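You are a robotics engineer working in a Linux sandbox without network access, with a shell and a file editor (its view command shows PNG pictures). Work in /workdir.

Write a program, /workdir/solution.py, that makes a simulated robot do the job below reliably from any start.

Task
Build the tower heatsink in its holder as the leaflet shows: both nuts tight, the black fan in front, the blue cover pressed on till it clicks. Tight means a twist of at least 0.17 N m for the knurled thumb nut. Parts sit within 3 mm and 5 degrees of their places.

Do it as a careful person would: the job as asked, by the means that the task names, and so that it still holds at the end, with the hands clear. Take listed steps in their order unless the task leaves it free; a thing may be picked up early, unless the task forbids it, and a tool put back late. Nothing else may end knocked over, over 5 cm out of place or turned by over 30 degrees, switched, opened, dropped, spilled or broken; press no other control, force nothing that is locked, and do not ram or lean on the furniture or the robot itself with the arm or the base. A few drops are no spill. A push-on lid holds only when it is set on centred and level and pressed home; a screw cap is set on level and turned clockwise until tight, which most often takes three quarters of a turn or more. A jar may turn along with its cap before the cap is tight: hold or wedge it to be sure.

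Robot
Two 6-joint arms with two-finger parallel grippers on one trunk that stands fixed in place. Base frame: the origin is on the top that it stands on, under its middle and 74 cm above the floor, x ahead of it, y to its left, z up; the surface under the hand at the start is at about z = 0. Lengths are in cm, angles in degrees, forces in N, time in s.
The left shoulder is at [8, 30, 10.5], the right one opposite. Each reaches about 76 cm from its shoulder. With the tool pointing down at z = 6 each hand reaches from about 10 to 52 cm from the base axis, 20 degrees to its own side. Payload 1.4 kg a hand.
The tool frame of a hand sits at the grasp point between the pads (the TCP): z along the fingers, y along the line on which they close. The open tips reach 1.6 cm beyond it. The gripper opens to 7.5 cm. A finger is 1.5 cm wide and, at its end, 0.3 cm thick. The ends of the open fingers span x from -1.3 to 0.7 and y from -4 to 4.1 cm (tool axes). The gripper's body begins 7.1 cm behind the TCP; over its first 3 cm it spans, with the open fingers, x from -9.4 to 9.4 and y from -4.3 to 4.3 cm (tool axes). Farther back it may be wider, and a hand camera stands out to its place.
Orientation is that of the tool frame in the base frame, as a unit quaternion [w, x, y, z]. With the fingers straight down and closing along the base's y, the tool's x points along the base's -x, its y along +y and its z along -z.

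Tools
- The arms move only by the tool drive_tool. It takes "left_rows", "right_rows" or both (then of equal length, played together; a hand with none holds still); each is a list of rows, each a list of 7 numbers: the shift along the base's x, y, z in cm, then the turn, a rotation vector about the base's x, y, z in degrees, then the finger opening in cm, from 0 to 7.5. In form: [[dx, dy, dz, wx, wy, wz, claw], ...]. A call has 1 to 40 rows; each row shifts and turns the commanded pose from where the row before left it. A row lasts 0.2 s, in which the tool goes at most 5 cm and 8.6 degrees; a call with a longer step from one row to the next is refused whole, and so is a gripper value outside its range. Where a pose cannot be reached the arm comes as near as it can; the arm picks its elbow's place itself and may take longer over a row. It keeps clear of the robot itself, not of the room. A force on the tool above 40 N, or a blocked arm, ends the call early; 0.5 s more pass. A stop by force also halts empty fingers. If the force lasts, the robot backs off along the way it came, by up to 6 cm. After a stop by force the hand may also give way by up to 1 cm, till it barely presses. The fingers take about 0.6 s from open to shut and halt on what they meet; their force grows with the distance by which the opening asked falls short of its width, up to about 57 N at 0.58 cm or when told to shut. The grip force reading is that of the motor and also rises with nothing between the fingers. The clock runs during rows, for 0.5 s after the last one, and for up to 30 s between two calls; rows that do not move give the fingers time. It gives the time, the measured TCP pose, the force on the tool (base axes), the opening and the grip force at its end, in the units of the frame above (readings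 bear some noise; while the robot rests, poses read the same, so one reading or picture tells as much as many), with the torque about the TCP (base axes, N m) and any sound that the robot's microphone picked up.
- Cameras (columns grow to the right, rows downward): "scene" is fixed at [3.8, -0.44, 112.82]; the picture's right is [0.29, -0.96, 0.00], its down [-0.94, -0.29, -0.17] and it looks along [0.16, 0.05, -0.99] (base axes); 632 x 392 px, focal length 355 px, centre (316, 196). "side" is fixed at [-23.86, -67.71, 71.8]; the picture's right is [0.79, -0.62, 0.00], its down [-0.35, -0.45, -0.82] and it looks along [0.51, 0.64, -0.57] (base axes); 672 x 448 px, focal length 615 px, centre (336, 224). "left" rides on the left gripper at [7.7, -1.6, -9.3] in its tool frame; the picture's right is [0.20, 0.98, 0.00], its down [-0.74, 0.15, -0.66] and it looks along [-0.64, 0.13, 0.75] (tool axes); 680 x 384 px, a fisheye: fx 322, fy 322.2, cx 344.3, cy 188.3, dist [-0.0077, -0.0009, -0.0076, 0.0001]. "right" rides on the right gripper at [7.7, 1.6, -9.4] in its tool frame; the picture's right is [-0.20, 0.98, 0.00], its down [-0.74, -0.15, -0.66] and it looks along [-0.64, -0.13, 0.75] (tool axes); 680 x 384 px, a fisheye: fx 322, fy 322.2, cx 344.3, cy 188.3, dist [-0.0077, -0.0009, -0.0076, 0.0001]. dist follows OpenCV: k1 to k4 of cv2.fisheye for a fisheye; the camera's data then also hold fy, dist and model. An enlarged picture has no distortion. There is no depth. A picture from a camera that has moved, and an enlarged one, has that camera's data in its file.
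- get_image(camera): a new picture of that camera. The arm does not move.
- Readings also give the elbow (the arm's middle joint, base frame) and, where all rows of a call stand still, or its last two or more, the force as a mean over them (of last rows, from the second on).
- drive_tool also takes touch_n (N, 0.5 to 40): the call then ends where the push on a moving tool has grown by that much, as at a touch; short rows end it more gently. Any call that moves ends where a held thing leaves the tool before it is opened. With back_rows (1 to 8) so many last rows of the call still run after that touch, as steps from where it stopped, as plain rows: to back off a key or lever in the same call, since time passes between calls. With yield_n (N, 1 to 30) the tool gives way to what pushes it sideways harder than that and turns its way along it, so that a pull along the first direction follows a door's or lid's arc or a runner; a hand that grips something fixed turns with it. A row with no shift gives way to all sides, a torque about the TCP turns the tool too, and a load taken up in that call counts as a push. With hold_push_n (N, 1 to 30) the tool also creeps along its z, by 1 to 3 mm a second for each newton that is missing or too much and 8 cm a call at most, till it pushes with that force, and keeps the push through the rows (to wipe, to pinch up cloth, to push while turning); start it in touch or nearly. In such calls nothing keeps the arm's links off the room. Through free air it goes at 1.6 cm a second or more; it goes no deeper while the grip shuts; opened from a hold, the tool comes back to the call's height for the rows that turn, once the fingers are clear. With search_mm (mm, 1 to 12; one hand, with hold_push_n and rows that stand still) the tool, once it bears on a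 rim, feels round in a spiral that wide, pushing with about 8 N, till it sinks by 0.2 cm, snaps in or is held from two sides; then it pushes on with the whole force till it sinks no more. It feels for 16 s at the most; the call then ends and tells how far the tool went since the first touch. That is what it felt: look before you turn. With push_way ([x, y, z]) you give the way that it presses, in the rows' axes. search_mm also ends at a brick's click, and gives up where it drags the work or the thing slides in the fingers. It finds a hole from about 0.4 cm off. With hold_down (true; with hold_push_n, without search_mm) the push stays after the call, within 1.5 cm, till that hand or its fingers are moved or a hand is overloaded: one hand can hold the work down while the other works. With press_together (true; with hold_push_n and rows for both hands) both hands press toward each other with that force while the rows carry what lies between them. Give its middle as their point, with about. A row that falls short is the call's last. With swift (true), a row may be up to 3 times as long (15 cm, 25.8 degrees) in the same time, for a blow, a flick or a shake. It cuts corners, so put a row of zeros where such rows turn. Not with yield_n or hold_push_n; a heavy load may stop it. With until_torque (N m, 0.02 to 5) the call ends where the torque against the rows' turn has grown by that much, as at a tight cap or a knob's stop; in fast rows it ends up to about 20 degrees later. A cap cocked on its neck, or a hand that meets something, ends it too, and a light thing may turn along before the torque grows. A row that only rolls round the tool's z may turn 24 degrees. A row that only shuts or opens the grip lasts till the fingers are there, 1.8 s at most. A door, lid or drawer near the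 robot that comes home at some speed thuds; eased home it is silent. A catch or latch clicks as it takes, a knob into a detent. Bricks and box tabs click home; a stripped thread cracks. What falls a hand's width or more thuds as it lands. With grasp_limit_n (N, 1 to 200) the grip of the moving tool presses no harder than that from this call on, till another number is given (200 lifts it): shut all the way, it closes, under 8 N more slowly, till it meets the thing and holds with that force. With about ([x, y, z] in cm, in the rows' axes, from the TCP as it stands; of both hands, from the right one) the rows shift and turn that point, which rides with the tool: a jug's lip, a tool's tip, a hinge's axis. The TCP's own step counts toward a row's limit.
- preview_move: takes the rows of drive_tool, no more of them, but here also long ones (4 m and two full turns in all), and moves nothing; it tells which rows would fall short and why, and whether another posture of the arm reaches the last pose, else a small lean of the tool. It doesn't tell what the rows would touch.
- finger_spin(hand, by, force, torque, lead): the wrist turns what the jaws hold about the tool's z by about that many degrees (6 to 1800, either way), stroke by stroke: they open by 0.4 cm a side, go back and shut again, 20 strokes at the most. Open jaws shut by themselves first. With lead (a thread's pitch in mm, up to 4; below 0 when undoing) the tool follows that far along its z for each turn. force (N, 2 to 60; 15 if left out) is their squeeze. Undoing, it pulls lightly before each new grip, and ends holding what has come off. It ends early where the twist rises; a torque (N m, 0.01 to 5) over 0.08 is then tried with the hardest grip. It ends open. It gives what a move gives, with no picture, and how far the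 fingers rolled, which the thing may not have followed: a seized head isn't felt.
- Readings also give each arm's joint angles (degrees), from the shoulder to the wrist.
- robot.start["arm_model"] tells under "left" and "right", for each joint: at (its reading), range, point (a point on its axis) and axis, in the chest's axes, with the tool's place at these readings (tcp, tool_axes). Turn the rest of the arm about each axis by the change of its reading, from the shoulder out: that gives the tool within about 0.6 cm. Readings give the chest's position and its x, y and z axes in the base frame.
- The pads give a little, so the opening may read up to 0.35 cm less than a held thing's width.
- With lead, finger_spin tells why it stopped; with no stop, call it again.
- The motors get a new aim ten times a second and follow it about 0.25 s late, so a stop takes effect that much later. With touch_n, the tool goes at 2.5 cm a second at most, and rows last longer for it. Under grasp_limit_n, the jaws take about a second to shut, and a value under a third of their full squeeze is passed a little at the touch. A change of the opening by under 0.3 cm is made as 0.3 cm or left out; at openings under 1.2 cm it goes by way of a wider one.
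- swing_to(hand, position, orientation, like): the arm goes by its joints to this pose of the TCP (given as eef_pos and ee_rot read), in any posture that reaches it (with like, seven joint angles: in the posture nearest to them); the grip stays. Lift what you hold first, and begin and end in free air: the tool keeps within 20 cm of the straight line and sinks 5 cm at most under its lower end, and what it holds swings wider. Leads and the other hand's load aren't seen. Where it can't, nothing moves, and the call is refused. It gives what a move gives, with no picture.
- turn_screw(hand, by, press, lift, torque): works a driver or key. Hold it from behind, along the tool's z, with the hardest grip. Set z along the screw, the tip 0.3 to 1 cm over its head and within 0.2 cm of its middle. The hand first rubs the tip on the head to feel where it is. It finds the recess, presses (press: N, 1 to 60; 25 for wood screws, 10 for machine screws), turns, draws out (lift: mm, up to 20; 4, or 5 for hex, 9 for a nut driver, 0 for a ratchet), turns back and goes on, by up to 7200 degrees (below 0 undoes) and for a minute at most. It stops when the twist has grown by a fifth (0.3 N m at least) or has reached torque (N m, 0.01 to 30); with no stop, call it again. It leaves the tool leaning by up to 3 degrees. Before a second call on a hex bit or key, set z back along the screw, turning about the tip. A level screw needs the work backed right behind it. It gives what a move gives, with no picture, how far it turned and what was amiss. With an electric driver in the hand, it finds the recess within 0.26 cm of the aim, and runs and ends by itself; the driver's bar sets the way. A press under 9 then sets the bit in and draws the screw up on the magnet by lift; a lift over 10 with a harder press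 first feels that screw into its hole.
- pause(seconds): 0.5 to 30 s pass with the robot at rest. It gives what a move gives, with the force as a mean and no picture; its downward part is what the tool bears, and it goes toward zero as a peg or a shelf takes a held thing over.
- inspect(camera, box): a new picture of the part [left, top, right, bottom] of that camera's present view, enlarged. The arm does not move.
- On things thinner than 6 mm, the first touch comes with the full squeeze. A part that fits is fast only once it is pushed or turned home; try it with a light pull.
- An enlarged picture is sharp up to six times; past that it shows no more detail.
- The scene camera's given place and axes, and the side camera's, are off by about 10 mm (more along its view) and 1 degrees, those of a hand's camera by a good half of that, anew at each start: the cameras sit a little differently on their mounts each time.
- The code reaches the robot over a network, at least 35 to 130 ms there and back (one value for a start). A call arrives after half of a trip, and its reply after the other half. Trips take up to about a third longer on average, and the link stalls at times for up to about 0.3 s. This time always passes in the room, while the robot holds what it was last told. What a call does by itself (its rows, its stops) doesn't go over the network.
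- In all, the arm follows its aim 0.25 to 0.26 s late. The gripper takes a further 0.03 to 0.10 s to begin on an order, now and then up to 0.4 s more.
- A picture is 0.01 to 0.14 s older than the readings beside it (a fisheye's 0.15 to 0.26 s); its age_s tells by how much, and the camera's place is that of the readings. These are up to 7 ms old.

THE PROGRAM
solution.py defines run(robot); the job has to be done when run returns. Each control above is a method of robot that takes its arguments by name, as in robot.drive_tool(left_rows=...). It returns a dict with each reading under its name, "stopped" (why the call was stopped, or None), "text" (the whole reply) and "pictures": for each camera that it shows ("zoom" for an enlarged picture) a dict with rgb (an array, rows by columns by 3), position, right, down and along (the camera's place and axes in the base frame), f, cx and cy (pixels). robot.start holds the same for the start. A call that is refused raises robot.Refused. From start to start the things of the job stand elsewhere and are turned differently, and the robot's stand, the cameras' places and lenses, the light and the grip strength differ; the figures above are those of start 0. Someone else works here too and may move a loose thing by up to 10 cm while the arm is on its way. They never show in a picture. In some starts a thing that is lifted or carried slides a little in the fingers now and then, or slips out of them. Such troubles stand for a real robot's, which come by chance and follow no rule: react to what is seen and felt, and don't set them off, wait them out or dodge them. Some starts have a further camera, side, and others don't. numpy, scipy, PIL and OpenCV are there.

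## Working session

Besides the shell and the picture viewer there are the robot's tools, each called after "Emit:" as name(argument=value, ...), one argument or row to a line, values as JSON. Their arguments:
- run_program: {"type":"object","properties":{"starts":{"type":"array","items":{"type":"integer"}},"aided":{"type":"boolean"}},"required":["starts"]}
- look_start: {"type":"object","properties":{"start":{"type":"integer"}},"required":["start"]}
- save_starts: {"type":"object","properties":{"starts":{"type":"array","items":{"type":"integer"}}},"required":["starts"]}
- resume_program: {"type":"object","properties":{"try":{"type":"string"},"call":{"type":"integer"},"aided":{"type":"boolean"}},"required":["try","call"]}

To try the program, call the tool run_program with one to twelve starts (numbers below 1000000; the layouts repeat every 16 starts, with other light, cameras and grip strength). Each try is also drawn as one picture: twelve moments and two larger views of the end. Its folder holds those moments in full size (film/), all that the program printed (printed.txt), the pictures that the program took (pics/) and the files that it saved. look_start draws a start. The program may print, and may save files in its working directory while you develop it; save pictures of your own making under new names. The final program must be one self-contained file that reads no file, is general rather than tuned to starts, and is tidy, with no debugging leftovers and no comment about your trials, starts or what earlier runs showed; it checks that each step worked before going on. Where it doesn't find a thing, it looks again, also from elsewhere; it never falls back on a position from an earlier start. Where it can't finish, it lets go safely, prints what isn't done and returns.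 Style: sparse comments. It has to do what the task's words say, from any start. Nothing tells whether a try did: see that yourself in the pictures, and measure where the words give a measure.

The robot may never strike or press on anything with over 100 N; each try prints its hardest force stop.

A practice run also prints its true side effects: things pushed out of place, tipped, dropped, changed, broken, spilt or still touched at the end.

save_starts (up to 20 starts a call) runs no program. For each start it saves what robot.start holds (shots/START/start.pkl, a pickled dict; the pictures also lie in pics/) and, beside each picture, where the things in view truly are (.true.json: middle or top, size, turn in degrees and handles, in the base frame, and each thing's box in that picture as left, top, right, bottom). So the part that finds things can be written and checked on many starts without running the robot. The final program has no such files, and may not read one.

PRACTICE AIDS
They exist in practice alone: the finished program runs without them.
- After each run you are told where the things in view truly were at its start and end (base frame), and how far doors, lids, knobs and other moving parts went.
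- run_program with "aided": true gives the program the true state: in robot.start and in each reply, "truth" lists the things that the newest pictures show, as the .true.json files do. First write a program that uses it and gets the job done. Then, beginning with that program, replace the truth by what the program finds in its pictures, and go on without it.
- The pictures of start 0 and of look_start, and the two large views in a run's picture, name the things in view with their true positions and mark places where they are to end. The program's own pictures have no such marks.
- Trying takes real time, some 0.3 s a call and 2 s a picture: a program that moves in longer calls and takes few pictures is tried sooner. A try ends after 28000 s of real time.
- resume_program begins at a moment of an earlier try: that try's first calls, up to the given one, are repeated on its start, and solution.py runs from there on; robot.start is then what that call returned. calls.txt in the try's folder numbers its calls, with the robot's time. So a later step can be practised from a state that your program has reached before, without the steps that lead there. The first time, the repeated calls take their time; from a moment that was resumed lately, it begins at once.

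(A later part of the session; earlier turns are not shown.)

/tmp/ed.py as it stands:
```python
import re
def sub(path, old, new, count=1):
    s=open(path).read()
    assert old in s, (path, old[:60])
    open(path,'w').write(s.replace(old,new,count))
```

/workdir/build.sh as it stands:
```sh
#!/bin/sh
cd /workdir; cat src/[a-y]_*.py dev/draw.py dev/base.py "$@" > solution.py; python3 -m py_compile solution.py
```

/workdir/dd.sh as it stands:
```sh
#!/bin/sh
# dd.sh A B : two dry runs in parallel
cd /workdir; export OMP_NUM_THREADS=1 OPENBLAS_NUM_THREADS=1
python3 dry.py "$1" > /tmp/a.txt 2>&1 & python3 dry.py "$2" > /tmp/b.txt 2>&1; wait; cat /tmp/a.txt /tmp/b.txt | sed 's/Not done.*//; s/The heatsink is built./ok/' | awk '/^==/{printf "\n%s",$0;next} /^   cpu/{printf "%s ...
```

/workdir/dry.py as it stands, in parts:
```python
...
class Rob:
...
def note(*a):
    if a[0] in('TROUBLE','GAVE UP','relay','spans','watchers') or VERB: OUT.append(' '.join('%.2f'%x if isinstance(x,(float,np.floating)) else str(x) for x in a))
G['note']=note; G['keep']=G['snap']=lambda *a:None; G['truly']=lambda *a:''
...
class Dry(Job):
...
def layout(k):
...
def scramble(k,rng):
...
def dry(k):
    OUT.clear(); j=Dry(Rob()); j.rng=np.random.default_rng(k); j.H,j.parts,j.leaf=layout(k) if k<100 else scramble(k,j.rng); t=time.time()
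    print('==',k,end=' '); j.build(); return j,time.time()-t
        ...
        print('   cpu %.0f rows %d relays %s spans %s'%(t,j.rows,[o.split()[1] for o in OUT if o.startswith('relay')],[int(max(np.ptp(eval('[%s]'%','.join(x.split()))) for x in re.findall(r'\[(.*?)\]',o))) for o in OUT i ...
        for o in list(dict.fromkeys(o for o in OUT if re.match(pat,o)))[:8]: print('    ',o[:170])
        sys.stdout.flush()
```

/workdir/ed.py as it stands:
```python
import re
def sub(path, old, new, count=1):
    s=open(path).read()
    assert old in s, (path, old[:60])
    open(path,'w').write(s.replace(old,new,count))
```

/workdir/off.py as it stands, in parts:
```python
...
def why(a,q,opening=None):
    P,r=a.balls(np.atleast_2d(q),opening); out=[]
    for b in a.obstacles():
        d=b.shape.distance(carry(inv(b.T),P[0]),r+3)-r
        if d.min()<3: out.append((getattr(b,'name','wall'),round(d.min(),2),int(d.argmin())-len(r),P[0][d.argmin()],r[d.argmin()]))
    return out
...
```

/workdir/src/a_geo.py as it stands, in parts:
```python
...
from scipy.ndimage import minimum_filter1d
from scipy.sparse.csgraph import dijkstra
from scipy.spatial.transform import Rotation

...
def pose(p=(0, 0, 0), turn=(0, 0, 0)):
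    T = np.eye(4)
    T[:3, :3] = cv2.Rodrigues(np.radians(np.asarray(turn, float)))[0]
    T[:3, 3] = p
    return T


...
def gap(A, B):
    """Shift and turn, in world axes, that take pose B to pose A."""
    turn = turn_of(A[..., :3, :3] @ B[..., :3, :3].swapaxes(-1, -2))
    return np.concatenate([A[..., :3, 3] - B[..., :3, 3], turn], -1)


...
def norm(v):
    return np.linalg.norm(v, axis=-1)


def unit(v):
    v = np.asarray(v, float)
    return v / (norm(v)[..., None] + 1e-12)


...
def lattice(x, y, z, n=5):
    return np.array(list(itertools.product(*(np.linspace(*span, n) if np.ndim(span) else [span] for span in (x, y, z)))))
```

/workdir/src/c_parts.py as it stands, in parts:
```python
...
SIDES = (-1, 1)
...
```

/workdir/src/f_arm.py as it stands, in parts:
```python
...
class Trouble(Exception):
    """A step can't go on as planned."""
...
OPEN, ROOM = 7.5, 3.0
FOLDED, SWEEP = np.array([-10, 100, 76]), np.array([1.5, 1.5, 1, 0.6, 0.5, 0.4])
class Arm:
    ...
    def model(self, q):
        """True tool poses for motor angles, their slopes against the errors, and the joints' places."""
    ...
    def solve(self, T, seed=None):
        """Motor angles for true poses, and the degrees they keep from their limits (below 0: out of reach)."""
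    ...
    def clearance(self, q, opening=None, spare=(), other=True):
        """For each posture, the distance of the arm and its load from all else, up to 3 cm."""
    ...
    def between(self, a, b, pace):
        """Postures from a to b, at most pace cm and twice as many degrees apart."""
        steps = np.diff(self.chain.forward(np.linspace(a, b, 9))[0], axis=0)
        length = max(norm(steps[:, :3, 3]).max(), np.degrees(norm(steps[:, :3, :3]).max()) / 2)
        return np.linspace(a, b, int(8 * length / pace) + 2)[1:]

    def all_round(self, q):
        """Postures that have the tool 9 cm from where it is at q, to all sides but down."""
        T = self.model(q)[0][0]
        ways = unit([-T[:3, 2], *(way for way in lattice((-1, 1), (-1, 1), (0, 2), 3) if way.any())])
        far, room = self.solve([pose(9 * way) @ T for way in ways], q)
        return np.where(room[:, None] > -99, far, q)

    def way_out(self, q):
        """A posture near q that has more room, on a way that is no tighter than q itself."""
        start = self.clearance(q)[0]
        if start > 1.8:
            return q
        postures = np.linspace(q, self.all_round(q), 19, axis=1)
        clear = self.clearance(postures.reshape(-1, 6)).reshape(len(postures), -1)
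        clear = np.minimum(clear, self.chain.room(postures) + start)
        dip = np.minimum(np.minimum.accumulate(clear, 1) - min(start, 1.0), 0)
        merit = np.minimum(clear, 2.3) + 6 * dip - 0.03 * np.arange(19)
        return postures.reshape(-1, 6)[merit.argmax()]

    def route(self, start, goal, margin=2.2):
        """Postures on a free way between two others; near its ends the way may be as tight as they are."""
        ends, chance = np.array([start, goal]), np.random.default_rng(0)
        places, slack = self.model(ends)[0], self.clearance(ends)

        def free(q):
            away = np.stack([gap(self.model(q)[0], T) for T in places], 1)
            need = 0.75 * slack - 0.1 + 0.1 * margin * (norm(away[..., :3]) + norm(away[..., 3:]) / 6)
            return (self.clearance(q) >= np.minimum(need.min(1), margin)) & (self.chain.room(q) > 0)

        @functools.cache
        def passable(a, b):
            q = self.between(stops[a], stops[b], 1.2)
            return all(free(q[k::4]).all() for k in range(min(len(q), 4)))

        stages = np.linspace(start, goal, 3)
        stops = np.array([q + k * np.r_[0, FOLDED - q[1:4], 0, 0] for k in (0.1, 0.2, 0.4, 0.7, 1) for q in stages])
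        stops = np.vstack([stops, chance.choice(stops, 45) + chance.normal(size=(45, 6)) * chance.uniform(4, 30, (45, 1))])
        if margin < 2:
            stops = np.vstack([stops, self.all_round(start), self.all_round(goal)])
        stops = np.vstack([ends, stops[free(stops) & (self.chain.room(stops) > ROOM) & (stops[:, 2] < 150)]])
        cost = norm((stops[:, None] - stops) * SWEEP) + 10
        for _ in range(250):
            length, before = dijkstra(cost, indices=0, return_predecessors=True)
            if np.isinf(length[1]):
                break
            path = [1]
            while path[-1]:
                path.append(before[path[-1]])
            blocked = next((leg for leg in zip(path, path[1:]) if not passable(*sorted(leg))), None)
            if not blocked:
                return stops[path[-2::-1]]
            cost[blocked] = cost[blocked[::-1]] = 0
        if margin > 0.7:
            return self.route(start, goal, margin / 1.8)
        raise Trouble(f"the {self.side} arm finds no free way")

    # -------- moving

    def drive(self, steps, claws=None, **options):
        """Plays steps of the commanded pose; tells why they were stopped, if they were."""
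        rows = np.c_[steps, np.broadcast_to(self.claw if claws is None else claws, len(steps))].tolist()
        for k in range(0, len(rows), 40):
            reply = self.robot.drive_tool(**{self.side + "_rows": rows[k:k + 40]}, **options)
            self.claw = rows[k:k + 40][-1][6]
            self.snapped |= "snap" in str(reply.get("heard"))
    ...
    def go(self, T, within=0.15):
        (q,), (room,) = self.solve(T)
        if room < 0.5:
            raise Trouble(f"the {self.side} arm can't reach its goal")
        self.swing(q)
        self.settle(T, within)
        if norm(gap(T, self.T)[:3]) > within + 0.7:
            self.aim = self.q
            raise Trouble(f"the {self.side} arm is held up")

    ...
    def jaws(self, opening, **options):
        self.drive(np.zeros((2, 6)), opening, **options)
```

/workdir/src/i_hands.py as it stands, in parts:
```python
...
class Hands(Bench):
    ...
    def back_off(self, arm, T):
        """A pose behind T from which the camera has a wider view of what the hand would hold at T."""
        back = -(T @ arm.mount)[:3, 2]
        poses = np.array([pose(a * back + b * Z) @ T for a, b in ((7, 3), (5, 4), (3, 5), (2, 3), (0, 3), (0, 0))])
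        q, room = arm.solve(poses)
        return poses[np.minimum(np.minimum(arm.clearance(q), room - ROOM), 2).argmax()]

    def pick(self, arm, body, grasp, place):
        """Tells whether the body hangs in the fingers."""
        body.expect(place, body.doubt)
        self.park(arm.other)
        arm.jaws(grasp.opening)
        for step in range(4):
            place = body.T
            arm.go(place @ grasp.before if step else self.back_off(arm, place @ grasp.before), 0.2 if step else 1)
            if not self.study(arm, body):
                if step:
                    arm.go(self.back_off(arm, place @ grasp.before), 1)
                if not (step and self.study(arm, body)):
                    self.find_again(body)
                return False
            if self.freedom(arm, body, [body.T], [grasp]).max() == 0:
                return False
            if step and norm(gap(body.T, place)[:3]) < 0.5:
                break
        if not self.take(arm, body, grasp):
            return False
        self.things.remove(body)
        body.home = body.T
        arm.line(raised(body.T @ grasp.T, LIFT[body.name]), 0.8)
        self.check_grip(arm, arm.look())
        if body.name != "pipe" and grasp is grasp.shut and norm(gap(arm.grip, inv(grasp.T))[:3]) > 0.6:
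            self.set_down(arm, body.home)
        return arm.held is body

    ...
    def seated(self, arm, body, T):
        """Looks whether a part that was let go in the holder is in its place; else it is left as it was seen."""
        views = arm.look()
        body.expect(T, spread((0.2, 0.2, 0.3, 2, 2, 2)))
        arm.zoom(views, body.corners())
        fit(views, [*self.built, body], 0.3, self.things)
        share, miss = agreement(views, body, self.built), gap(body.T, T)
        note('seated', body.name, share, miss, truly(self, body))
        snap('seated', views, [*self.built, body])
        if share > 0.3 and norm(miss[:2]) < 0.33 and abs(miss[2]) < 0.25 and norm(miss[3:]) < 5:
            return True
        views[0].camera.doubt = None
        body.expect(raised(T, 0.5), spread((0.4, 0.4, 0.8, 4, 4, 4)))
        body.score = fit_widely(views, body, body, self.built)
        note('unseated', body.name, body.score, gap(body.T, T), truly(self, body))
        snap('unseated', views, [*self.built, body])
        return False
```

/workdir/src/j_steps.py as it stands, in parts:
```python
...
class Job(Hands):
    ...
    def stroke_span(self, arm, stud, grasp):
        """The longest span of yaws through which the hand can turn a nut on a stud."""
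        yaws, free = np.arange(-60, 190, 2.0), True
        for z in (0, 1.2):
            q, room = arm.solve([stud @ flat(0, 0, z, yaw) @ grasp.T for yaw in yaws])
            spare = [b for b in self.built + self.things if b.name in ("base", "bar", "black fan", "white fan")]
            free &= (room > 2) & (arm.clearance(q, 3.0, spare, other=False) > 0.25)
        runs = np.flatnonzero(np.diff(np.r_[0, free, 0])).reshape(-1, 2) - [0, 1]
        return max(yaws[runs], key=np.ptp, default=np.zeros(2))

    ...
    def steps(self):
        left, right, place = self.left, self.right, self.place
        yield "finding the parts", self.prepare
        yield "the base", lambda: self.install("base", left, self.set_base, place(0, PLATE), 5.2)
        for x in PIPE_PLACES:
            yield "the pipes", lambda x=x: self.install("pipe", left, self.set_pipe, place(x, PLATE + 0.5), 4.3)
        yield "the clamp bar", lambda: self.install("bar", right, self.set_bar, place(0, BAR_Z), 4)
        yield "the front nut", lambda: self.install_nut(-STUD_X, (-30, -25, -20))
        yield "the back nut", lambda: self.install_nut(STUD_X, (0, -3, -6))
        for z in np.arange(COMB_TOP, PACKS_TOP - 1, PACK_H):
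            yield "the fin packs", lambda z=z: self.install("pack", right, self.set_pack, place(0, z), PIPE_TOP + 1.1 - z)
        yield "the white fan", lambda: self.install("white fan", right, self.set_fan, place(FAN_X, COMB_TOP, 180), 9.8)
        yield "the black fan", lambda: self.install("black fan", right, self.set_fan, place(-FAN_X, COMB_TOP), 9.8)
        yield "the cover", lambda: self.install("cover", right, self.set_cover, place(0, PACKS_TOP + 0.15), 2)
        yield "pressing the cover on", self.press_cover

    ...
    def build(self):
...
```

```bash
cd /workdir; python3 - <<'E'
exec(open('/workdir/ed.py').read())
s=open('src/f_arm.py').read()
a=s.index('    def all_round(self'); b=s.index('    # -------- moving')
new='''    def way_out(self, q):
        """A posture near q that has more room, on a way that is no tighter than q itself."""
        T, start = self.model(q)[0][0], self.clearance(q)[0]
        if start > 1.8:
            return q
        ways = unit([-T[:3, 2], *(way for way in lattice((-1, 1), (-1, 1), (0, 2), 3) if way.any())])
        far, room = self.solve([pose(9 * way) @ T for way in ways], q)
        postures = np.linspace(q, np.where(room[:, None] > -99, far, q), 19, axis=1)
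        clear = self.clearance(postures.reshape(-1, 6)).reshape(len(ways), -1)
        clear = np.minimum(clear, self.chain.room(postures) + start)
        dip = np.minimum(np.minimum.accumulate(clear, 1) - min(start, 1.0), 0)
        merit = np.minimum(clear, 2.3) + 6 * dip - 0.03 * np.arange(19)
        return postures.reshape(-1, 6)[merit.argmax()]

    def route(self, start, goal, margin=2.2):
        """Postures on a free way between two others; near its ends the way may be as tight as they are."""
        places, slack = self.model([start, goal])[0], self.clearance([start, goal])

        def blocked(q):
            away = np.stack([gap(self.model(q)[0], T) for T in places], 1)
            need = 0.75 * slack - 0.1 + 0.1 * margin * (norm(away[..., :3]) + norm(away[..., 3:]) / 6)
            return (self.clearance(q) < np.minimum(need.min(1), margin)).any()

        def free(a, b):
            q = self.between(a, b, 1.2)
            return not any(blocked(q[k::4]) for k in range(min(len(q), 4)))

        def fold(q, share=1.0):
            return q + share * np.r_[0, FOLDED - q[1:4], 0, 0]

        def straighten(path):
            k = next(k for k in range(len(path) - 1, 0, -1) if k == 1 or free(path[0], path[k]))
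            return [path[k]] + (straighten(path[k:]) if k + 1 < len(path) else [])

        if free(start, goal):
            return [goal]
        for stop in (fold(q, k) for k in (0.1, 0.2, 0.4, 0.7) for q in ((start + goal) / 2, start, goal)):
            if free(stop, goal) and free(start, stop):
                return [stop, goal]
        trees, chance = ([[start]], [[goal]]), np.random.default_rng(0)
        for k, order in itertools.product(range(60), SIDES):
            here, there = trees[::order]
            path = here[chance.integers(len(here))]
            aside = path[-1] + chance.normal(size=6) * min(2 * k, 12)
            for stop in (aside, fold(aside, 0.3), fold(aside)):
                if self.chain.room(stop) < min(ROOM, self.chain.room(path[-1])) or not free(path[-1], stop):
                    break
                path = [*path, stop]
                here.append(path)
                rest = min(there, key=lambda p: norm((p[-1] - stop) * SWEEP))
                if free(stop, rest[-1]):
                    return straighten((path + rest[::-1])[::order])
        if margin > 0.7:
            return self.route(start, goal, margin / 1.8)
        raise Trouble(f"the {self.side} arm finds no free way")

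'''
open('src/f_arm.py','w').write(s[:a]+new+s[b:])
sub('src/a_geo.py','from scipy.sparse.csgraph import dijkstra\n','')
E
grep -n "def hover" -A8 src/j_steps.py
```

```text
116:    def hover(self, arm, T):
117-        if self.in_line(arm.load, T) and arm.load[2, 3] < T[2, 3] + 1:
118-            arm.line(T @ inv(arm.grip), 0.4)
119-        else:
120-            arm.go(T @ inv(arm.grip), 0.3)
121-
122-    def put(self, arm, goal, mouth, focus):
123-        self.hover(arm, raised(goal(), mouth + 1.1))
124-        self.feed(arm, goal, mouth, focus)
```

```bash
cd /workdir; python3 - <<'E'
exec(open('/workdir/ed.py').read())
sub('src/f_arm.py','if room < 0.5:','if room < -1:')
J='src/j_steps.py'
sub(J,'for z in (0, 1.2):','for z in (0, 1.8):')
sub(J,'(room > 2) & (arm','(room > 1.5) & (arm')
sub(J,'(0, -3, -6)','(0, -3, -6, 3, 6)')
E
./build.sh dev/t.py; time ./dd.sh "[1,3,12,0,2,4]" "[7,9,10,11,13,14]"
```

```text
== 1 ok   cpu 66 rows 3276 relays ['base', 'bar', 'black', 'pack', 'white'] spans [52, 56]
     TIGHT nut f2/travel/swing 0.09 [('pipe', 0.09, -338)]
== 3 ok   cpu 51 rows 3116 relays ['bar', 'black', 'cover'] spans [54, 56]
== 12 ok   cpu 56 rows 3114 relays ['bar', 'white', 'black', 'cover'] spans [50, 56]
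     TIGHT pack f2/travel/swing -0.15 [('pipe', -0.15, -374)]
== 0 Stopped: the left arm finds no free way.    cpu 127 rows 523 relays ['bar', 'bar', 'bar', 'bar', 'bar', 'bar', 'bar', 'bar'] spans []
     TROUBLE the left arm finds no free way
     GAVE UP the left arm finds no free way
== 2 ok   cpu 60 rows 3451 relays ['bar', 'pack', 'pack', 'white', 'cover'] spans [68, 68]
== 4 ok   cpu 58 rows 3045 relays ['bar', 'pack', 'pack', 'black'] spans [48, 68]
     TIGHT nut f2/line/let_go 0.14 [('pipe', 0.14, -248)]
== 7 ok   cpu 57 rows 3182 relays ['bar', 'pack', 'white', 'black'] spans [54, 56]
     TIGHT pack f2/travel/swing -0.02 [('pipe', -0.02, -374)]
== 9 ok   cpu 56 rows 3284 relays ['black', 'bar', 'pack', 'white', 'cover'] spans [50, 68]
     TIGHT nut f2/line/let_go 0.14 [('pipe', 0.14, -248)]
== 10 ok   cpu 60 rows 3090 relays ['pack', 'pack', 'white', 'black'] spans [54, 44]
== 11 ok   cpu 61 rows 3351 relays ['bar', 'pack', 'white', 'black', 'cover'] spans [52, 56]
== 13 ok   cpu 54 rows 3197 relays ['bar', 'white', 'black', 'cover'] spans [54, 56]
== 14 ok   cpu 84 rows 3588 relays ['bar', 'pack', 'pack', 'white', 'black', 'cover'] spans [62, 68]
real	6m58.816s
user	12m33.066s
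sys	0m19.086s
```

```bash
cd /workdir; head -n -7 d9.py > d8.py; cat > d7.py <<'E'
exec(open('/workdir/dry.py').read().split("if __name__")[0])
import traceback
k=int(sys.argv[1])
class Stop(BaseException): pass
class L(list):
    def append(s,x):
        list.append(s,x)
        if x.startswith('TIGHT '+sys.argv[2]) and 'travel' in x:
            f=sys._getframe(1)
            print(x)
            while f:
                print(f.f_code.co_name,end=' ')
                if f.f_code.co_name=='swing':
                    V=f.f_locals; a=V['self']; print(a.held and a.held.name,a.opening)
                    for n,q in [('now',a.q),*[(n,V[n]) for n in('leave','enter','goal') if n in V]]: print('  ',n,q,a.model(q)[0][0][:3,3],[(n,float(d),k) for n,d,k,*_ in why(a,q) if d<2.3])
                    print(V.get('stops'))
                f=f.f_back
            raise Stop
OUT=L()
j=Dry(Rob()); j.rng=np.random.default_rng(k); j.H,j.parts,j.leaf=layout(k) if k<100 else scramble(k,j.rng)
try: j.build()
except Stop: pass
E
(python3 d8.py 0 > /tmp/a.txt 2>&1 &  python3 d7.py 12 pack > /tmp/b.txt 2>&1;  python3 d7.py 1 nut >> /tmp/b.txt 2>&1; wait); grep -v "^    " /tmp/a.txt | cut -c1-250; cat /tmp/b.txt | cut -c1-250
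```

```text
Traceback (most recent call last):
  File "/workdir/src/j_steps.py", line 65, in install
  File "/workdir/src/i_hands.py", line 133, in fetch
  File "/workdir/src/i_hands.py", line 117, in relay
  File "/workdir/src/i_hands.py", line 152, in pick
  File "/workdir/src/f_arm.py", line 268, in go
  File "/workdir/src/f_arm.py", line 257, in swing
  File "/workdir/src/f_arm.py", line 216, in route
  File "/workdir/src/f_arm.py", line 216, in route
  File "/workdir/src/f_arm.py", line 217, in route
Trouble: the left arm finds no free way
go left None 6
   q [ 3.18 45.56 51.99 62.64 96.58 14.64] [56.81 28.31  7.48] 25.359242753348113 []
[[-0.92 -0.22  0.33 56.81]
 [-0.21  0.97  0.08 28.31]
 [-0.34  0.   -0.94  7.48]
 [ 0.    0.    0.    1.  ]]
swing left None 6
   goal [ 3.18 45.56 51.99 62.64 96.58 14.64] [56.81 28.31  7.48] 25.359242753348113 []
   leave [ 73.34  20.62  94.72  48.27 133.67  66.55] [26.46 -5.63  8.01] 39.73348925416043 []
   enter [ 3.18 45.56 51.99 62.64 96.58 14.64] [56.81 28.31  7.48] 25.359242753348113 []
route left None 6
   start [ 73.34  20.62  94.72  48.27 133.67  66.55] [26.46 -5.63  8.01] 39.73348925416043 []
   goal [ 3.18 45.56 51.99 62.64 96.58 14.64] [56.81 28.31  7.48] 25.359242753348113 []
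route left None 6
   start [ 73.34  20.62  94.72  48.27 133.67  66.55] [26.46 -5.63  8.01] 39.73348925416043 []
   goal [ 3.18 45.56 51.99 62.64 96.58 14.64] [56.81 28.31  7.48] 25.359242753348113 []
route left None 6
   start [ 73.34  20.62  94.72  48.27 133.67  66.55] [26.46 -5.63  8.01] 39.73348925416043 []
   goal [ 3.18 45.56 51.99 62.64 96.58 14.64] [56.81 28.31  7.48] 25.359242753348113 []
[]
TIGHT pack f2/travel/swing -0.15 [('pipe', -0.15, -374)]
follow f2 travel swing None 7
   now [19.55 39.16 63.77 78.97 89.01 53.  ] [ 41.39 -10.63   7.37] [('holder', 1.13, -377), ('pipe', -0.24, -368), ('pipe', 1.23, -350), ('wall', 1.64, -1)]
   leave [15.9  37.97 59.26 84.96 89.26 49.34] [ 41.67 -13.45  10.22] [('pipe', 2.17, -375), ('wall', 1.81, -1)]
   enter [ 22.61 -20.17 125.46  53.25 109.42  36.47] [ 27.49 -21.48  10.52] []
   goal [ 22.61 -20.17 125.46  53.25 109.42  36.47] [ 27.49 -21.48  10.52] []
[array([15.9 , 37.97, 59.26, 84.96, 89.26, 49.34]), array([  6.42,  32.68,  55.77,  75.6 , 103.17,  45.38]), array([ 22.61, -20.17, 125.46,  53.25, 109.42,  36.47])]
go pick fetch install install <lambda> build <module> TIGHT nut f2/travel/swing 0.09 [('pipe', 0.09, -338)]
follow f2 travel swing None 4.4
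   now [ 54.67  29.06  90.18  74.63 117.67 -58.09] [32.45 -9.81  7.36] [('holder', 1.23, -372), ('base', 2.2, -377), ('pipe', 1.31, -248), ('pipe', -0.05, -338), ('bar', 1.93, -377), ('nut', 1.89, -377)]
   leave [ 58.1   25.71  89.45  80.23 116.65 -54.47] [29.99 -9.54  9.86] []
   enter [  4.9   28.34  63.59  81.99  66.9  -78.37] [ 45.63 -22.83  14.46] []
   goal [  4.9   28.34  63.59  81.99  66.9  -78.37] [ 45.63 -22.83  14.46] []
[array([ 58.1 ,  25.71,  89.45,  80.23, 116.65, -54.47]), array([ 58.1 , -10.  , 100.  ,  76.  , 116.65, -54.47]), array([  4.9 ,  28.34,  63.59,  81.99,  66.9 , -78.37])]
go pick relay make_room install install install_nut <lambda> build <module> 
```

```bash
cd /workdir; cp d8.py d9.py; cat >> d9.py <<'E'
    L=[f for f in fr if f.f_code.co_name=='route'][0].f_locals; s,g=L['start'],L['goal']
    print([len(t) for t in L['trees']])
    fs,fg=L['fold'](s),L['fold'](g)
    for x,y in ((s,fs),(g,fg),(fs,fg),(s,g)):
        P=a.between(x,y,.5); c=a.clearance(P); print(L['free'](x,y),c.min(),c.argmin(),len(c),a.model(P[c.argmin()])[0][0][:3,3],[(n,float(d),k) for n,d,k,*_ in why(a,P[c.argmin()]) if d<2.3],a.clearance(P,other=False).min())
    print(a.other.q)
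E
python3 d9.py 0 2>&1 | tail -6 | cut -c1-450
```

```text
[126, 2]
True 2.450481781770578 0 40 [26.37 -5.35  8.4 ] [] 2.450481781770578
False -0.47319010110840853 12 60 [51.93 28.59 11.63] [('wall', -0.47, -7)] -0.47319010110840853
True 3.0 0 53 [22.54  9.05 20.08] [] 3.0
False -1.2465906876703161 83 109 [52.98 16.76  7.56] [('leaflet', -1.25, -26), ('wall', 1.65, -1)] -1.2465906876703161
[-90. -10. 100.  76.  90.   0.]
```

```bash
cd /workdir; python3 - <<'E'
exec(open('/workdir/ed.py').read())
A='src/f_arm.py'
s=open(A).read()
a=s.index('        trees, chance = (['); b=s.index('        if margin > 0.7:')
new='''        trees, chance = ([[start]], [[goal]]), np.random.default_rng(0)
        for k, order in itertools.product(range(100), SIDES):
            here, there = trees[::order]
            target = fold(here[0][0], chance.random()) + chance.normal(size=6) * 20
            path = nearest(here, target)
            aside = path[-1] + unit(target - path[-1]) * chance.uniform(5, 20) * (k > 0)
            for stop in (aside, fold(aside, 0.3), fold(aside)):
                if self.chain.room(stop) < min(ROOM, self.chain.room(path[-1])) or not free(path[-1], stop):
                    break
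                path, rest = [*path, stop], nearest(there, stop)
                here.append(path)
                if free(stop, rest[-1]):
                    note('rrt', k, margin)
                    return straighten((path + rest[::-1])[::order])
'''
s=s[:a]+new+s[b:]
s=s.replace('''        def straighten(path):''','''        def nearest(tree, q):
            return min(tree, key=lambda path: norm((path[-1] - q) * SWEEP))

        def straighten(path):''')
open(A,'w').write(s)
sub('src/i_hands.py','''        arm.jaws(grasp.opening)
        for step in range(4):
            place = body.T
            arm.go(place @ grasp.before if step else self.back_off(arm, place @ grasp.before), 0.2 if step else 1)
''','''        arm.go(self.back_off(arm, place @ grasp.before), 1)
        arm.jaws(grasp.opening)
        for step in range(4):
            place = body.T
            if step:
                arm.go(place @ grasp.before, 0.2)
''')
sub('dry.py',"in('TROUBLE','GAVE UP','relay',","in('TROUBLE','GAVE UP','rrt','relay',")
sub('dry.py',"        for o in list(dict","        print('     rrt',[o[4:] for o in OUT if o.startswith('rrt') and o!='rrt 0 2.20'])\n        for o in list(dict")
E
./build.sh dev/t.py; time ./dd.sh "[0,1,12,100,101,102,103]" "[7,15,104,105,106,107,108]"
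```

```text
== 0 ok   cpu 62 rows 3269 relays ['bar', 'pack', 'white', 'cover'] spans [64, 56]
     rrt ['12 2.20', '10 2.20', '3 2.20', '6 2.20', '3 2.20', '3 2.20', '11 2.20', '1 2.20', '5 2.20', '1 2.20']
== 1 ok   cpu 62 rows 3250 relays ['base', 'bar', 'black', 'pack', 'white'] spans [52, 56]
     rrt ['8 2.20', '15 2.20', '3 2.20', '5 2.20', '1 2.20', '1 2.20', '1 2.20', '6 2.20', '1 2.20']
== 12 ok   cpu 56 rows 3092 relays ['bar', 'white', 'black', 'cover'] spans [50, 56]
     rrt ['3 2.20', '6 2.20', '3 2.20', '1 2.20', '1 2.20', '1 2.20', '5 2.20', '1 2.20', '1 2.20']
== 100 ok   cpu 49 rows 2991 relays ['bar', 'white'] spans [56, 56]
     rrt ['3 2.20', '1 2.20', '3 2.20', '3 2.20', '1 2.20', '1 2.20', '3 2.20', '1 2.20', '1 2.20', '5 2.20', '2 2.20', '1 2.20']
     TIGHT nut f2/line/let_go 0.14 [('pipe', 0.14, -248)]
== 101 ok   cpu 60 rows 3169 relays ['base', 'bar', 'white', 'black'] spans [54, 40]
     rrt ['9 2.20', '5 2.20', '3 2.20', '7 2.20', '5 2.20', '1 2.20']
== 102 ok   cpu 66 rows 3239 relays ['bar', 'nut', 'pack', 'white', 'black'] spans [52, 56]
     rrt ['3 2.20', '5 2.20', '3 2.20', '17 2.20', '1 2.20', '5 1.22', '5 2.20', '3 2.20', '3 2.20', '3 2.20']
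== 103 ok   cpu 49 rows 2940 relays ['white', 'black'] spans [54, 58]
     rrt ['3 2.20', '5 2.20', '3 2.20', '1 2.20', '1 2.20', '1 2.20', '1 2.20', '5 2.20', '3 2.20', '5 2.20', '1 2.20']
== 7 ok   cpu 58 rows 3165 relays ['bar', 'pack', 'white', 'black'] spans [54, 56]
     rrt ['3 2.20', '6 2.20', '3 2.20', '1 2.20', '1 2.20', '11 2.20', '1 2.20', '3 2.20', '1 2.20']
== 15 ok   cpu 58 rows 3072 relays ['base', 'white', 'black'] spans [52, 56]
     rrt ['1 2.20', '3 2.20', '6 2.20', '3 2.20', '1 2.20', '1 2.20', '1 2.20', '1 2.20', '1 2.20', '1 2.20', '3 2.20']
== 104 Stopped: no hand can take the pack.    cpu 39 rows 2207 relays ['bar', 'black'] spans [52, 68]
     rrt ['3 2.20', '5 2.20', '3 2.20', '1 2.20']
     TROUBLE no hand can take the pack
     GAVE UP no hand can take the pack
== 105 ok   cpu 69 rows 3060 relays ['bar', 'pack', 'white', 'black'] spans [52, 40]
     rrt ['9 2.20', '6 2.20', '5 2.20', '44 1.22', '36 2.20', '2 2.20', '1 2.20']
== 106 ok   cpu 54 rows 3020 relays ['bar', 'white'] spans [56, 68]
     rrt ['3 2.20', '3 2.20', '5 2.20', '1 2.20', '1 2.20', '1 2.20', '1 2.20', '1 2.20', '1 2.20', '2 2.20', '3 2.20']
== 107 ok   cpu 59 rows 3282 relays ['base', 'pack', 'white', 'black'] spans [56, 68]
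     rrt ['1 2.20', '36 2.20', '5 2.20', '3 2.20', '5 2.20', '3 2.20', '1 2.20', '1 2.20', '3 2.20', '3 2.20', '1 2.20']
     TIGHT nut f2/line/let_go 0.09 [('pipe', 0.09, -248)]
== 108 Stopped: no hand can take the pack.    cpu 38 rows 2148 relays ['bar'] spans [52, 68]
     rrt ['3 2.20', '5 2.20', '3 2.20', '1 2.20']
     TROUBLE no hand can take the pack
     GAVE UP no hand can take the pack
real	6m45.325s
user	12m28.325s
sys	0m22.004s
```

```bash
cd /workdir; python3 - <<'E'
exec(open('/workdir/ed.py').read())
sub('src/i_hands.py','''        if share > 0.3 and norm(miss[:2]) < 0.33 and abs(miss[2]) < 0.25 and norm(miss[3:]) < 5:
''','''        least = 0.45 if body.name == "pipe" else 0.33
        if share > least and norm(miss[:2]) < 0.33 and abs(miss[2]) < 0.25 and norm(miss[3:]) < 5:
''')
E
./build.sh dev/t.py; free -m
```

```text
               total        used        free      shared  buff/cache   available
Mem:            3984         320        3549          13         342        3663
Swap:              0           0           0
```

Emit:
run_program(
  starts=[0,1,2,4,5,6],
  aided=true,
)

```text
start 0: the program ran to its end; ended at 808 s after 397 calls; force stops 0; side effects: none; picture: runs/039_start0/film.png
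truly, at the start (base frame, cm): copper base block middle [20.2, 19.7, 1.6], turned 83.0 degrees; looped heat pipe middle [35.6, 23.5, 7.0], turned -90.0 degrees; looped heat pipe middle [39.4, 23.5, 7.0], turned -90.0 degrees; looped heat pipe middle [43.4, 23.5, 7.0], turned -90.0 degrees; clamp bar middle [57.2, 28.4, 0.9], turned -167.0 degrees; fin pack middle [25.2, -30.9, 1.0], turned 106.0 degrees; fin pack middle [8.5, -11.4, 1.0], turned 6.0 degrees; fin pack middle [53.1, -31.6, 1.0], turned -105.0 degrees; fin pack middle [21.5, -17.6, 1.0], turned -111.0 degrees; slide-on fan middle [37.9, -19.7, 4.2], turned 29.0 degrees; slide-on fan middle [38.3, -33.8, 4.2], turned -71.0 degrees; knurled thumb nut middle [14.6, 1.5, 0.7], turned 15.0 degrees; knurled thumb nut middle [24.0, 6.4, 0.7], turned -154.0 degrees; top cover middle [38.4, 11.3, 0.7], turned -107.0 degrees; carton middle [43.0, 48.5, 4.5], turned 0.0 degrees; carton middle [43.0, -54.5, 4.5], turned 0.0 degrees
truly, at the end (base frame, cm): copper base block middle [32.0, -5.5, 2.4], turned 90.0 degrees; looped heat pipe middle [33.5, -5.5, 7.6], turned -90.0 degrees; looped heat pipe middle [32.0, -5.5, 7.6], turned -90.0 degrees; looped heat pipe middle [30.5, -5.5, 7.6], turned -90.0 degrees; clamp bar middle [32.1, -5.5, 3.1], turned 90.0 degrees; fin pack middle [25.2, -30.9, 1.0], turned 106.0 degrees; fin pack middle [8.5, -11.4, 1.0], turned 6.0 degrees; fin pack middle [53.1, -31.6, 1.0], turned -105.0 degrees; fin pack middle [21.5, -17.6, 1.0], turned -111.0 degrees; slide-on fan middle [37.9, -19.7, 4.2], turned 29.0 degrees; slide-on fan middle [38.3, -33.8, 4.2], turned -71.0 degrees; knurled thumb nut middle [14.6, 1.5, 0.7], turned 15.0 degrees; knurled thumb nut middle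 [27.8, -5.5, 3.7], turned -126.0 degrees; top cover middle [38.4, 11.3, 0.7], turned -107.0 degrees; carton middle [43.0, 48.5, 4.5], turned 0.0 degrees; carton middle [43.0, -54.5, 4.5], turned 0.0 degrees
Stopped: row 2 steps farther than a row can; nothing moved. Not done: the front nut, the back nut, the fin packs, the white fan, the black fan, the cover, pressing the cover on

start 1: the program ran to its end; ended at 765 s after 318 calls; force stops 0; side effects: none; picture: runs/039_start1/film.png
truly, at the start (base frame, cm): copper base block middle [63.6, 23.6, 1.6], turned 107.0 degrees; looped heat pipe middle [40.6, 18.5, 7.0], turned -90.0 degrees; looped heat pipe middle [44.4, 18.5, 7.0], turned -90.0 degrees; looped heat pipe middle [48.4, 18.5, 7.0], turned -90.0 degrees; clamp bar middle [18.1, 24.9, 0.9], turned -64.0 degrees; fin pack middle [21.7, -39.8, 1.0], turned 157.0 degrees; fin pack middle [18.3, -12.4, 1.0], turned -103.0 degrees; fin pack middle [36.0, -27.8, 1.0], turned 15.0 degrees; fin pack middle [35.6, -38.9, 1.0], turned -93.0 degrees; slide-on fan middle [46.7, -20.6, 4.2], turned 85.0 degrees; slide-on fan middle [52.4, -40.2, 4.2], turned 27.0 degrees; knurled thumb nut middle [24.2, 5.3, 0.7], turned -26.0 degrees; knurled thumb nut middle [22.8, -1.6, 0.7], turned -96.0 degrees; top cover middle [45.5, 6.0, 0.7], turned -72.0 degrees; carton middle [48.0, 43.5, 4.5], turned 0.0 degrees; tower heatsink leaflet middle [60.6, -9.4, 13.3], turned -91.0 degrees
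truly, at the end (base frame, cm): copper base block middle [37.0, -10.5, 2.4], turned -91.0 degrees; looped heat pipe middle [38.5, -10.5, 7.6], turned -90.0 degrees; looped heat pipe middle [37.0, -10.5, 7.6], turned -90.0 degrees; looped heat pipe middle [35.5, -10.5, 7.6], turned -90.0 degrees; clamp bar middle [36.9, -10.5, 3.1], turned 89.0 degrees; fin pack middle [21.7, -39.8, 1.0], turned 157.0 degrees; fin pack middle [18.3, -12.4, 1.0], turned -103.0 degrees; fin pack middle [36.0, -27.8, 1.0], turned 15.0 degrees; fin pack middle [35.6, -38.9, 1.0], turned -93.0 degrees; slide-on fan middle [46.7, -20.6, 4.2], turned 85.0 degrees; slide-on fan middle [52.4, -40.2, 4.2], turned 27.0 degrees; knurled thumb nut middle [24.2, 5.3, 0.7], turned -26.0 degrees; knurled thumb nut middle [32.8, -10.4, 3.7], turned -117.0 degrees; top cover middle [45.5, 6.0, 0.7], turned -72.0 degrees; carton middle [48.0, -59.5, 4.5], turned 0.0 degrees
Stopped: no hand can take the black fan. Not done: the back nut, the fin packs, the white fan, the black fan, the cover, pressing the cover on

start 2: the program ran to its end; ended at 1713 s after 741 calls; force stops 0; side effects: none; picture: runs/039_start2/film.png
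truly, at the start (base frame, cm): copper base block middle [25.8, 27.1, 1.6], turned 16.0 degrees; looped heat pipe middle [35.6, 23.5, 7.0], turned -90.0 degrees; looped heat pipe middle [39.4, 23.5, 7.0], turned -90.0 degrees; looped heat pipe middle [43.4, 23.5, 7.0], turned -90.0 degrees; clamp bar middle [49.4, 33.8, 0.9], turned 85.0 degrees; fin pack middle [17.7, -40.2, 1.0], turned -158.0 degrees; fin pack middle [9.2, 0.9, 1.0], turned 80.0 degrees; fin pack middle [41.0, -26.6, 1.0], turned 94.0 degrees; fin pack middle [9.8, -15.2, 1.0], turned 89.0 degrees; slide-on fan middle [30.0, -25.1, 4.2], turned 26.0 degrees; slide-on fan middle [33.2, -35.7, 4.2], turned -74.0 degrees; knurled thumb nut middle [15.4, 9.2, 0.7], turned -71.0 degrees; knurled thumb nut middle [19.0, -0.8, 0.7], turned -61.0 degrees; top cover middle [38.4, 8.2, 0.7], turned -92.0 degrees; carton middle [43.0, 48.5, 4.5], turned 0.0 degrees; carton middle [43.0, -54.5, 4.5], turned 0.0 degrees
truly, at the end (base frame, cm): copper base block middle [32.0, -5.5, 2.4], turned -91.0 degrees; looped heat pipe middle [33.5, -5.5, 7.6], turned -90.0 degrees; looped heat pipe middle [32.0, -5.5, 7.6], turned -90.0 degrees; looped heat pipe middle [30.5, -5.5, 7.6], turned -90.0 degrees; clamp bar middle [32.0, -5.5, 3.1], turned 89.0 degrees; fin pack middle [32.0, -5.5, 11.8], turned -90.0 degrees; fin pack middle [32.0, -5.5, 7.8], turned 90.0 degrees; fin pack middle [32.0, -5.5, 5.8], turned 90.0 degrees; fin pack middle [32.0, -5.5, 9.8], turned 90.0 degrees; slide-on fan middle [28.7, -5.5, 8.9], turned -90.0 degrees; slide-on fan middle [35.3, -5.5, 8.9], turned 90.0 degrees; knurled thumb nut middle [36.2, -5.5, 3.7], turned -141.0 degrees; knurled thumb nut middle [27.8, -5.4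, 3.7], turned -56.0 degrees; top cover middle [32.0, -5.5, 13.5], turned -90.0 degrees; carton middle [43.0, -54.5, 4.5], turned 0.0 degrees; carton middle [43.0, 48.5, 4.5], turned 0.0 degrees
The heatsink is built.

start 4: the program ran to its end; ended at 403 s after 524 calls; force stops 0; side effects: none; picture: runs/039_start4/film.png
truly, at the start (base frame, cm): copper base block middle [10.8, -5.9, 1.6], turned 22.0 degrees; looped heat pipe middle [40.6, 18.5, 7.0], turned -90.0 degrees; looped heat pipe middle [44.4, 18.5, 7.0], turned -90.0 degrees; looped heat pipe middle [48.4, 18.5, 7.0], turned -90.0 degrees; clamp bar middle [30.4, 15.5, 0.9], turned 66.0 degrees; fin pack middle [21.8, -10.2, 1.0], turned 40.0 degrees; fin pack middle [25.6, -24.5, 1.0], turned -152.0 degrees; fin pack middle [41.7, -44.2, 1.0], turned 30.0 degrees; fin pack middle [60.5, -41.9, 1.0], turned 159.0 degrees; slide-on fan middle [44.2, -26.0, 4.2], turned -62.0 degrees; slide-on fan middle [35.3, -26.9, 4.2], turned -95.0 degrees; knurled thumb nut middle [30.8, 1.3, 0.7], turned -63.0 degrees; knurled thumb nut middle [25.0, 3.2, 0.7], turned 169.0 degrees; top cover middle [43.5, 6.6, 0.7], turned -63.0 degrees; carton middle [48.0, 43.5, 4.5], turned 0.0 degrees; carton middle [48.0, -59.5, 4.5], turned 0.0 degrees
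truly, at the end (base frame, cm): copper base block middle [10.8, -5.9, 1.6], turned 22.0 degrees; looped heat pipe middle [40.6, 18.5, 7.0], turned -90.0 degrees; looped heat pipe middle [44.4, 18.5, 7.0], turned -90.0 degrees; looped heat pipe middle [48.4, 18.5, 7.0], turned -90.0 degrees; clamp bar middle [30.4, 15.5, 0.9], turned 66.0 degrees; fin pack middle [21.8, -10.2, 1.0], turned 40.0 degrees; fin pack middle [25.6, -24.5, 1.0], turned -152.0 degrees; fin pack middle [41.7, -44.2, 1.0], turned 30.0 degrees; fin pack middle [60.5, -41.9, 1.0], turned 159.0 degrees; slide-on fan middle [44.2, -26.0, 4.2], turned -62.0 degrees; slide-on fan middle [35.3, -26.9, 4.2], turned -95.0 degrees; knurled thumb nut middle [30.8, 1.3, 0.7], turned -63.0 degrees; knurled thumb nut middle [25.0, 3.2, 0.7], turned 169.0 degrees; top cover middle [43.5, 6.6, 0.7], turned -63.0 degrees; carton middle [48.0, 43.5, 4.5], turned 0.0 degrees; carton middle [48.0, -59.5, 4.5], turned 0.0 degrees
Stopped: the base can't be taken. Not done: the base, the pipes, the clamp bar, the front nut, the back nut, the fin packs, the white fan, the black fan, the cover, pressing the cover on

start 5: the program ran to its end; ended at 1201 s after 469 calls; force stops 0; side effects: none; picture: runs/039_start5/film.png
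truly, at the start (base frame, cm): copper base block middle [28.4, 21.2, 1.6], turned 15.0 degrees; looped heat pipe middle [40.6, 18.5, 7.0], turned -90.0 degrees; looped heat pipe middle [44.4, 18.5, 7.0], turned -90.0 degrees; looped heat pipe middle [48.4, 18.5, 7.0], turned -90.0 degrees; clamp bar middle [16.1, 10.1, 0.9], turned 136.0 degrees; fin pack middle [33.0, -32.5, 1.0], turned 0.0 degrees; fin pack middle [20.6, -37.5, 1.0], turned 14.0 degrees; fin pack middle [62.2, -35.4, 1.0], turned -54.0 degrees; fin pack middle [35.9, -42.5, 1.0], turned 137.0 degrees; slide-on fan middle [46.7, -15.3, 4.2], turned 67.0 degrees; slide-on fan middle [47.1, -36.1, 4.2], turned -93.0 degrees; knurled thumb nut middle [24.4, 3.7, 0.7], turned -83.0 degrees; knurled thumb nut middle [29.3, 5.9, 0.7], turned -110.0 degrees; top cover middle [40.1, 5.9, 0.7], turned 33.0 degrees; carton middle [48.0, 43.5, 4.5], turned 0.0 degrees; carton middle [48.0, -59.5, 4.5], turned 0.0 degrees
truly, at the end (base frame, cm): copper base block middle [37.0, -10.5, 2.4], turned -91.0 degrees; looped heat pipe middle [38.5, -10.5, 7.6], turned -90.0 degrees; looped heat pipe middle [37.0, -10.5, 7.6], turned -90.0 degrees; looped heat pipe middle [35.5, -10.5, 7.6], turned -90.0 degrees; clamp bar middle [37.1, -10.5, 3.1], turned 89.0 degrees; fin pack middle [37.0, -10.5, 5.8], turned 90.0 degrees; fin pack middle [20.6, -37.5, 1.0], turned 14.0 degrees; fin pack middle [62.2, -35.4, 1.0], turned -54.0 degrees; fin pack middle [35.9, -42.5, 1.0], turned 137.0 degrees; slide-on fan middle [14.7, -3.2, 4.2], turned -90.0 degrees; slide-on fan middle [47.1, -36.1, 4.2], turned -93.0 degrees; knurled thumb nut middle [41.2, -10.6, 3.7], turned 167.0 degrees; knurled thumb nut middle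 [32.8, -10.4, 3.7], turned 68.0 degrees; top cover middle [40.1, 5.9, 0.7], turned 33.0 degrees
Stopped: no hand can take the pack. Not done: the fin packs, the white fan, the black fan, the cover, pressing the cover on

start 6: the program ran to its end; ended at 1637 s after 756 calls; force stops 0; side effects: none; picture: runs/039_start6/film.png
truly, at the start (base frame, cm): copper base block middle [24.9, -4.5, 1.6], turned -156.0 degrees; looped heat pipe middle [40.6, 18.5, 7.0], turned -90.0 degrees; looped heat pipe middle [44.4, 18.5, 7.0], turned -90.0 degrees; looped heat pipe middle [48.4, 18.5, 7.0], turned -90.0 degrees; clamp bar middle [26.7, 15.5, 0.9], turned -97.0 degrees; fin pack middle [20.5, -32.8, 1.0], turned -55.0 degrees; fin pack middle [23.7, -46.7, 1.0], turned -26.0 degrees; fin pack middle [18.7, -16.4, 1.0], turned -144.0 degrees; fin pack middle [39.2, -41.4, 1.0], turned 161.0 degrees; slide-on fan middle [45.5, -24.5, 4.2], turned -117.0 degrees; slide-on fan middle [53.4, -37.2, 4.2], turned 88.0 degrees; knurled thumb nut middle [23.9, 4.3, 0.7], turned -84.0 degrees; knurled thumb nut middle [36.3, 7.2, 0.7], turned -71.0 degrees; top cover middle [47.9, -1.2, 0.7], turned -81.0 degrees; carton middle [48.0, 43.5, 4.5], turned 0.0 degrees; tower heatsink leaflet middle [63.0, -8.1, 13.3], turned -90.0 degrees
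truly, at the end (base frame, cm): copper base block middle [37.0, -10.5, 2.4], turned 89.0 degrees; looped heat pipe middle [38.5, -10.5, 7.6], turned -90.0 degrees; looped heat pipe middle [37.0, -10.5, 7.6], turned -90.0 degrees; looped heat pipe middle [35.5, -10.5, 7.6], turned -90.0 degrees; clamp bar middle [37.1, -10.6, 3.1], turned 89.0 degrees; fin pack middle [37.0, -10.5, 7.8], turned 90.0 degrees; fin pack middle [37.0, -10.5, 11.8], turned 90.0 degrees; fin pack middle [37.0, -10.5, 5.8], turned -90.0 degrees; fin pack middle [37.0, -10.5, 9.8], turned -90.0 degrees; slide-on fan middle [33.7, -10.5, 8.9], turned -90.0 degrees; slide-on fan middle [40.3, -10.5, 8.9], turned 90.0 degrees; knurled thumb nut middle [41.2, -10.5, 3.7], turned -71.0 degrees; knurled thumb nut middle [32.8, -10.5, 3.7], turned -97.0 degrees; top cover middle [37.0, -10.5, 13.5], turned -90.0 degrees; carton middle [48.0, -59.5, 4.5], turned 0.0 degrees
The heatsink is built.
```

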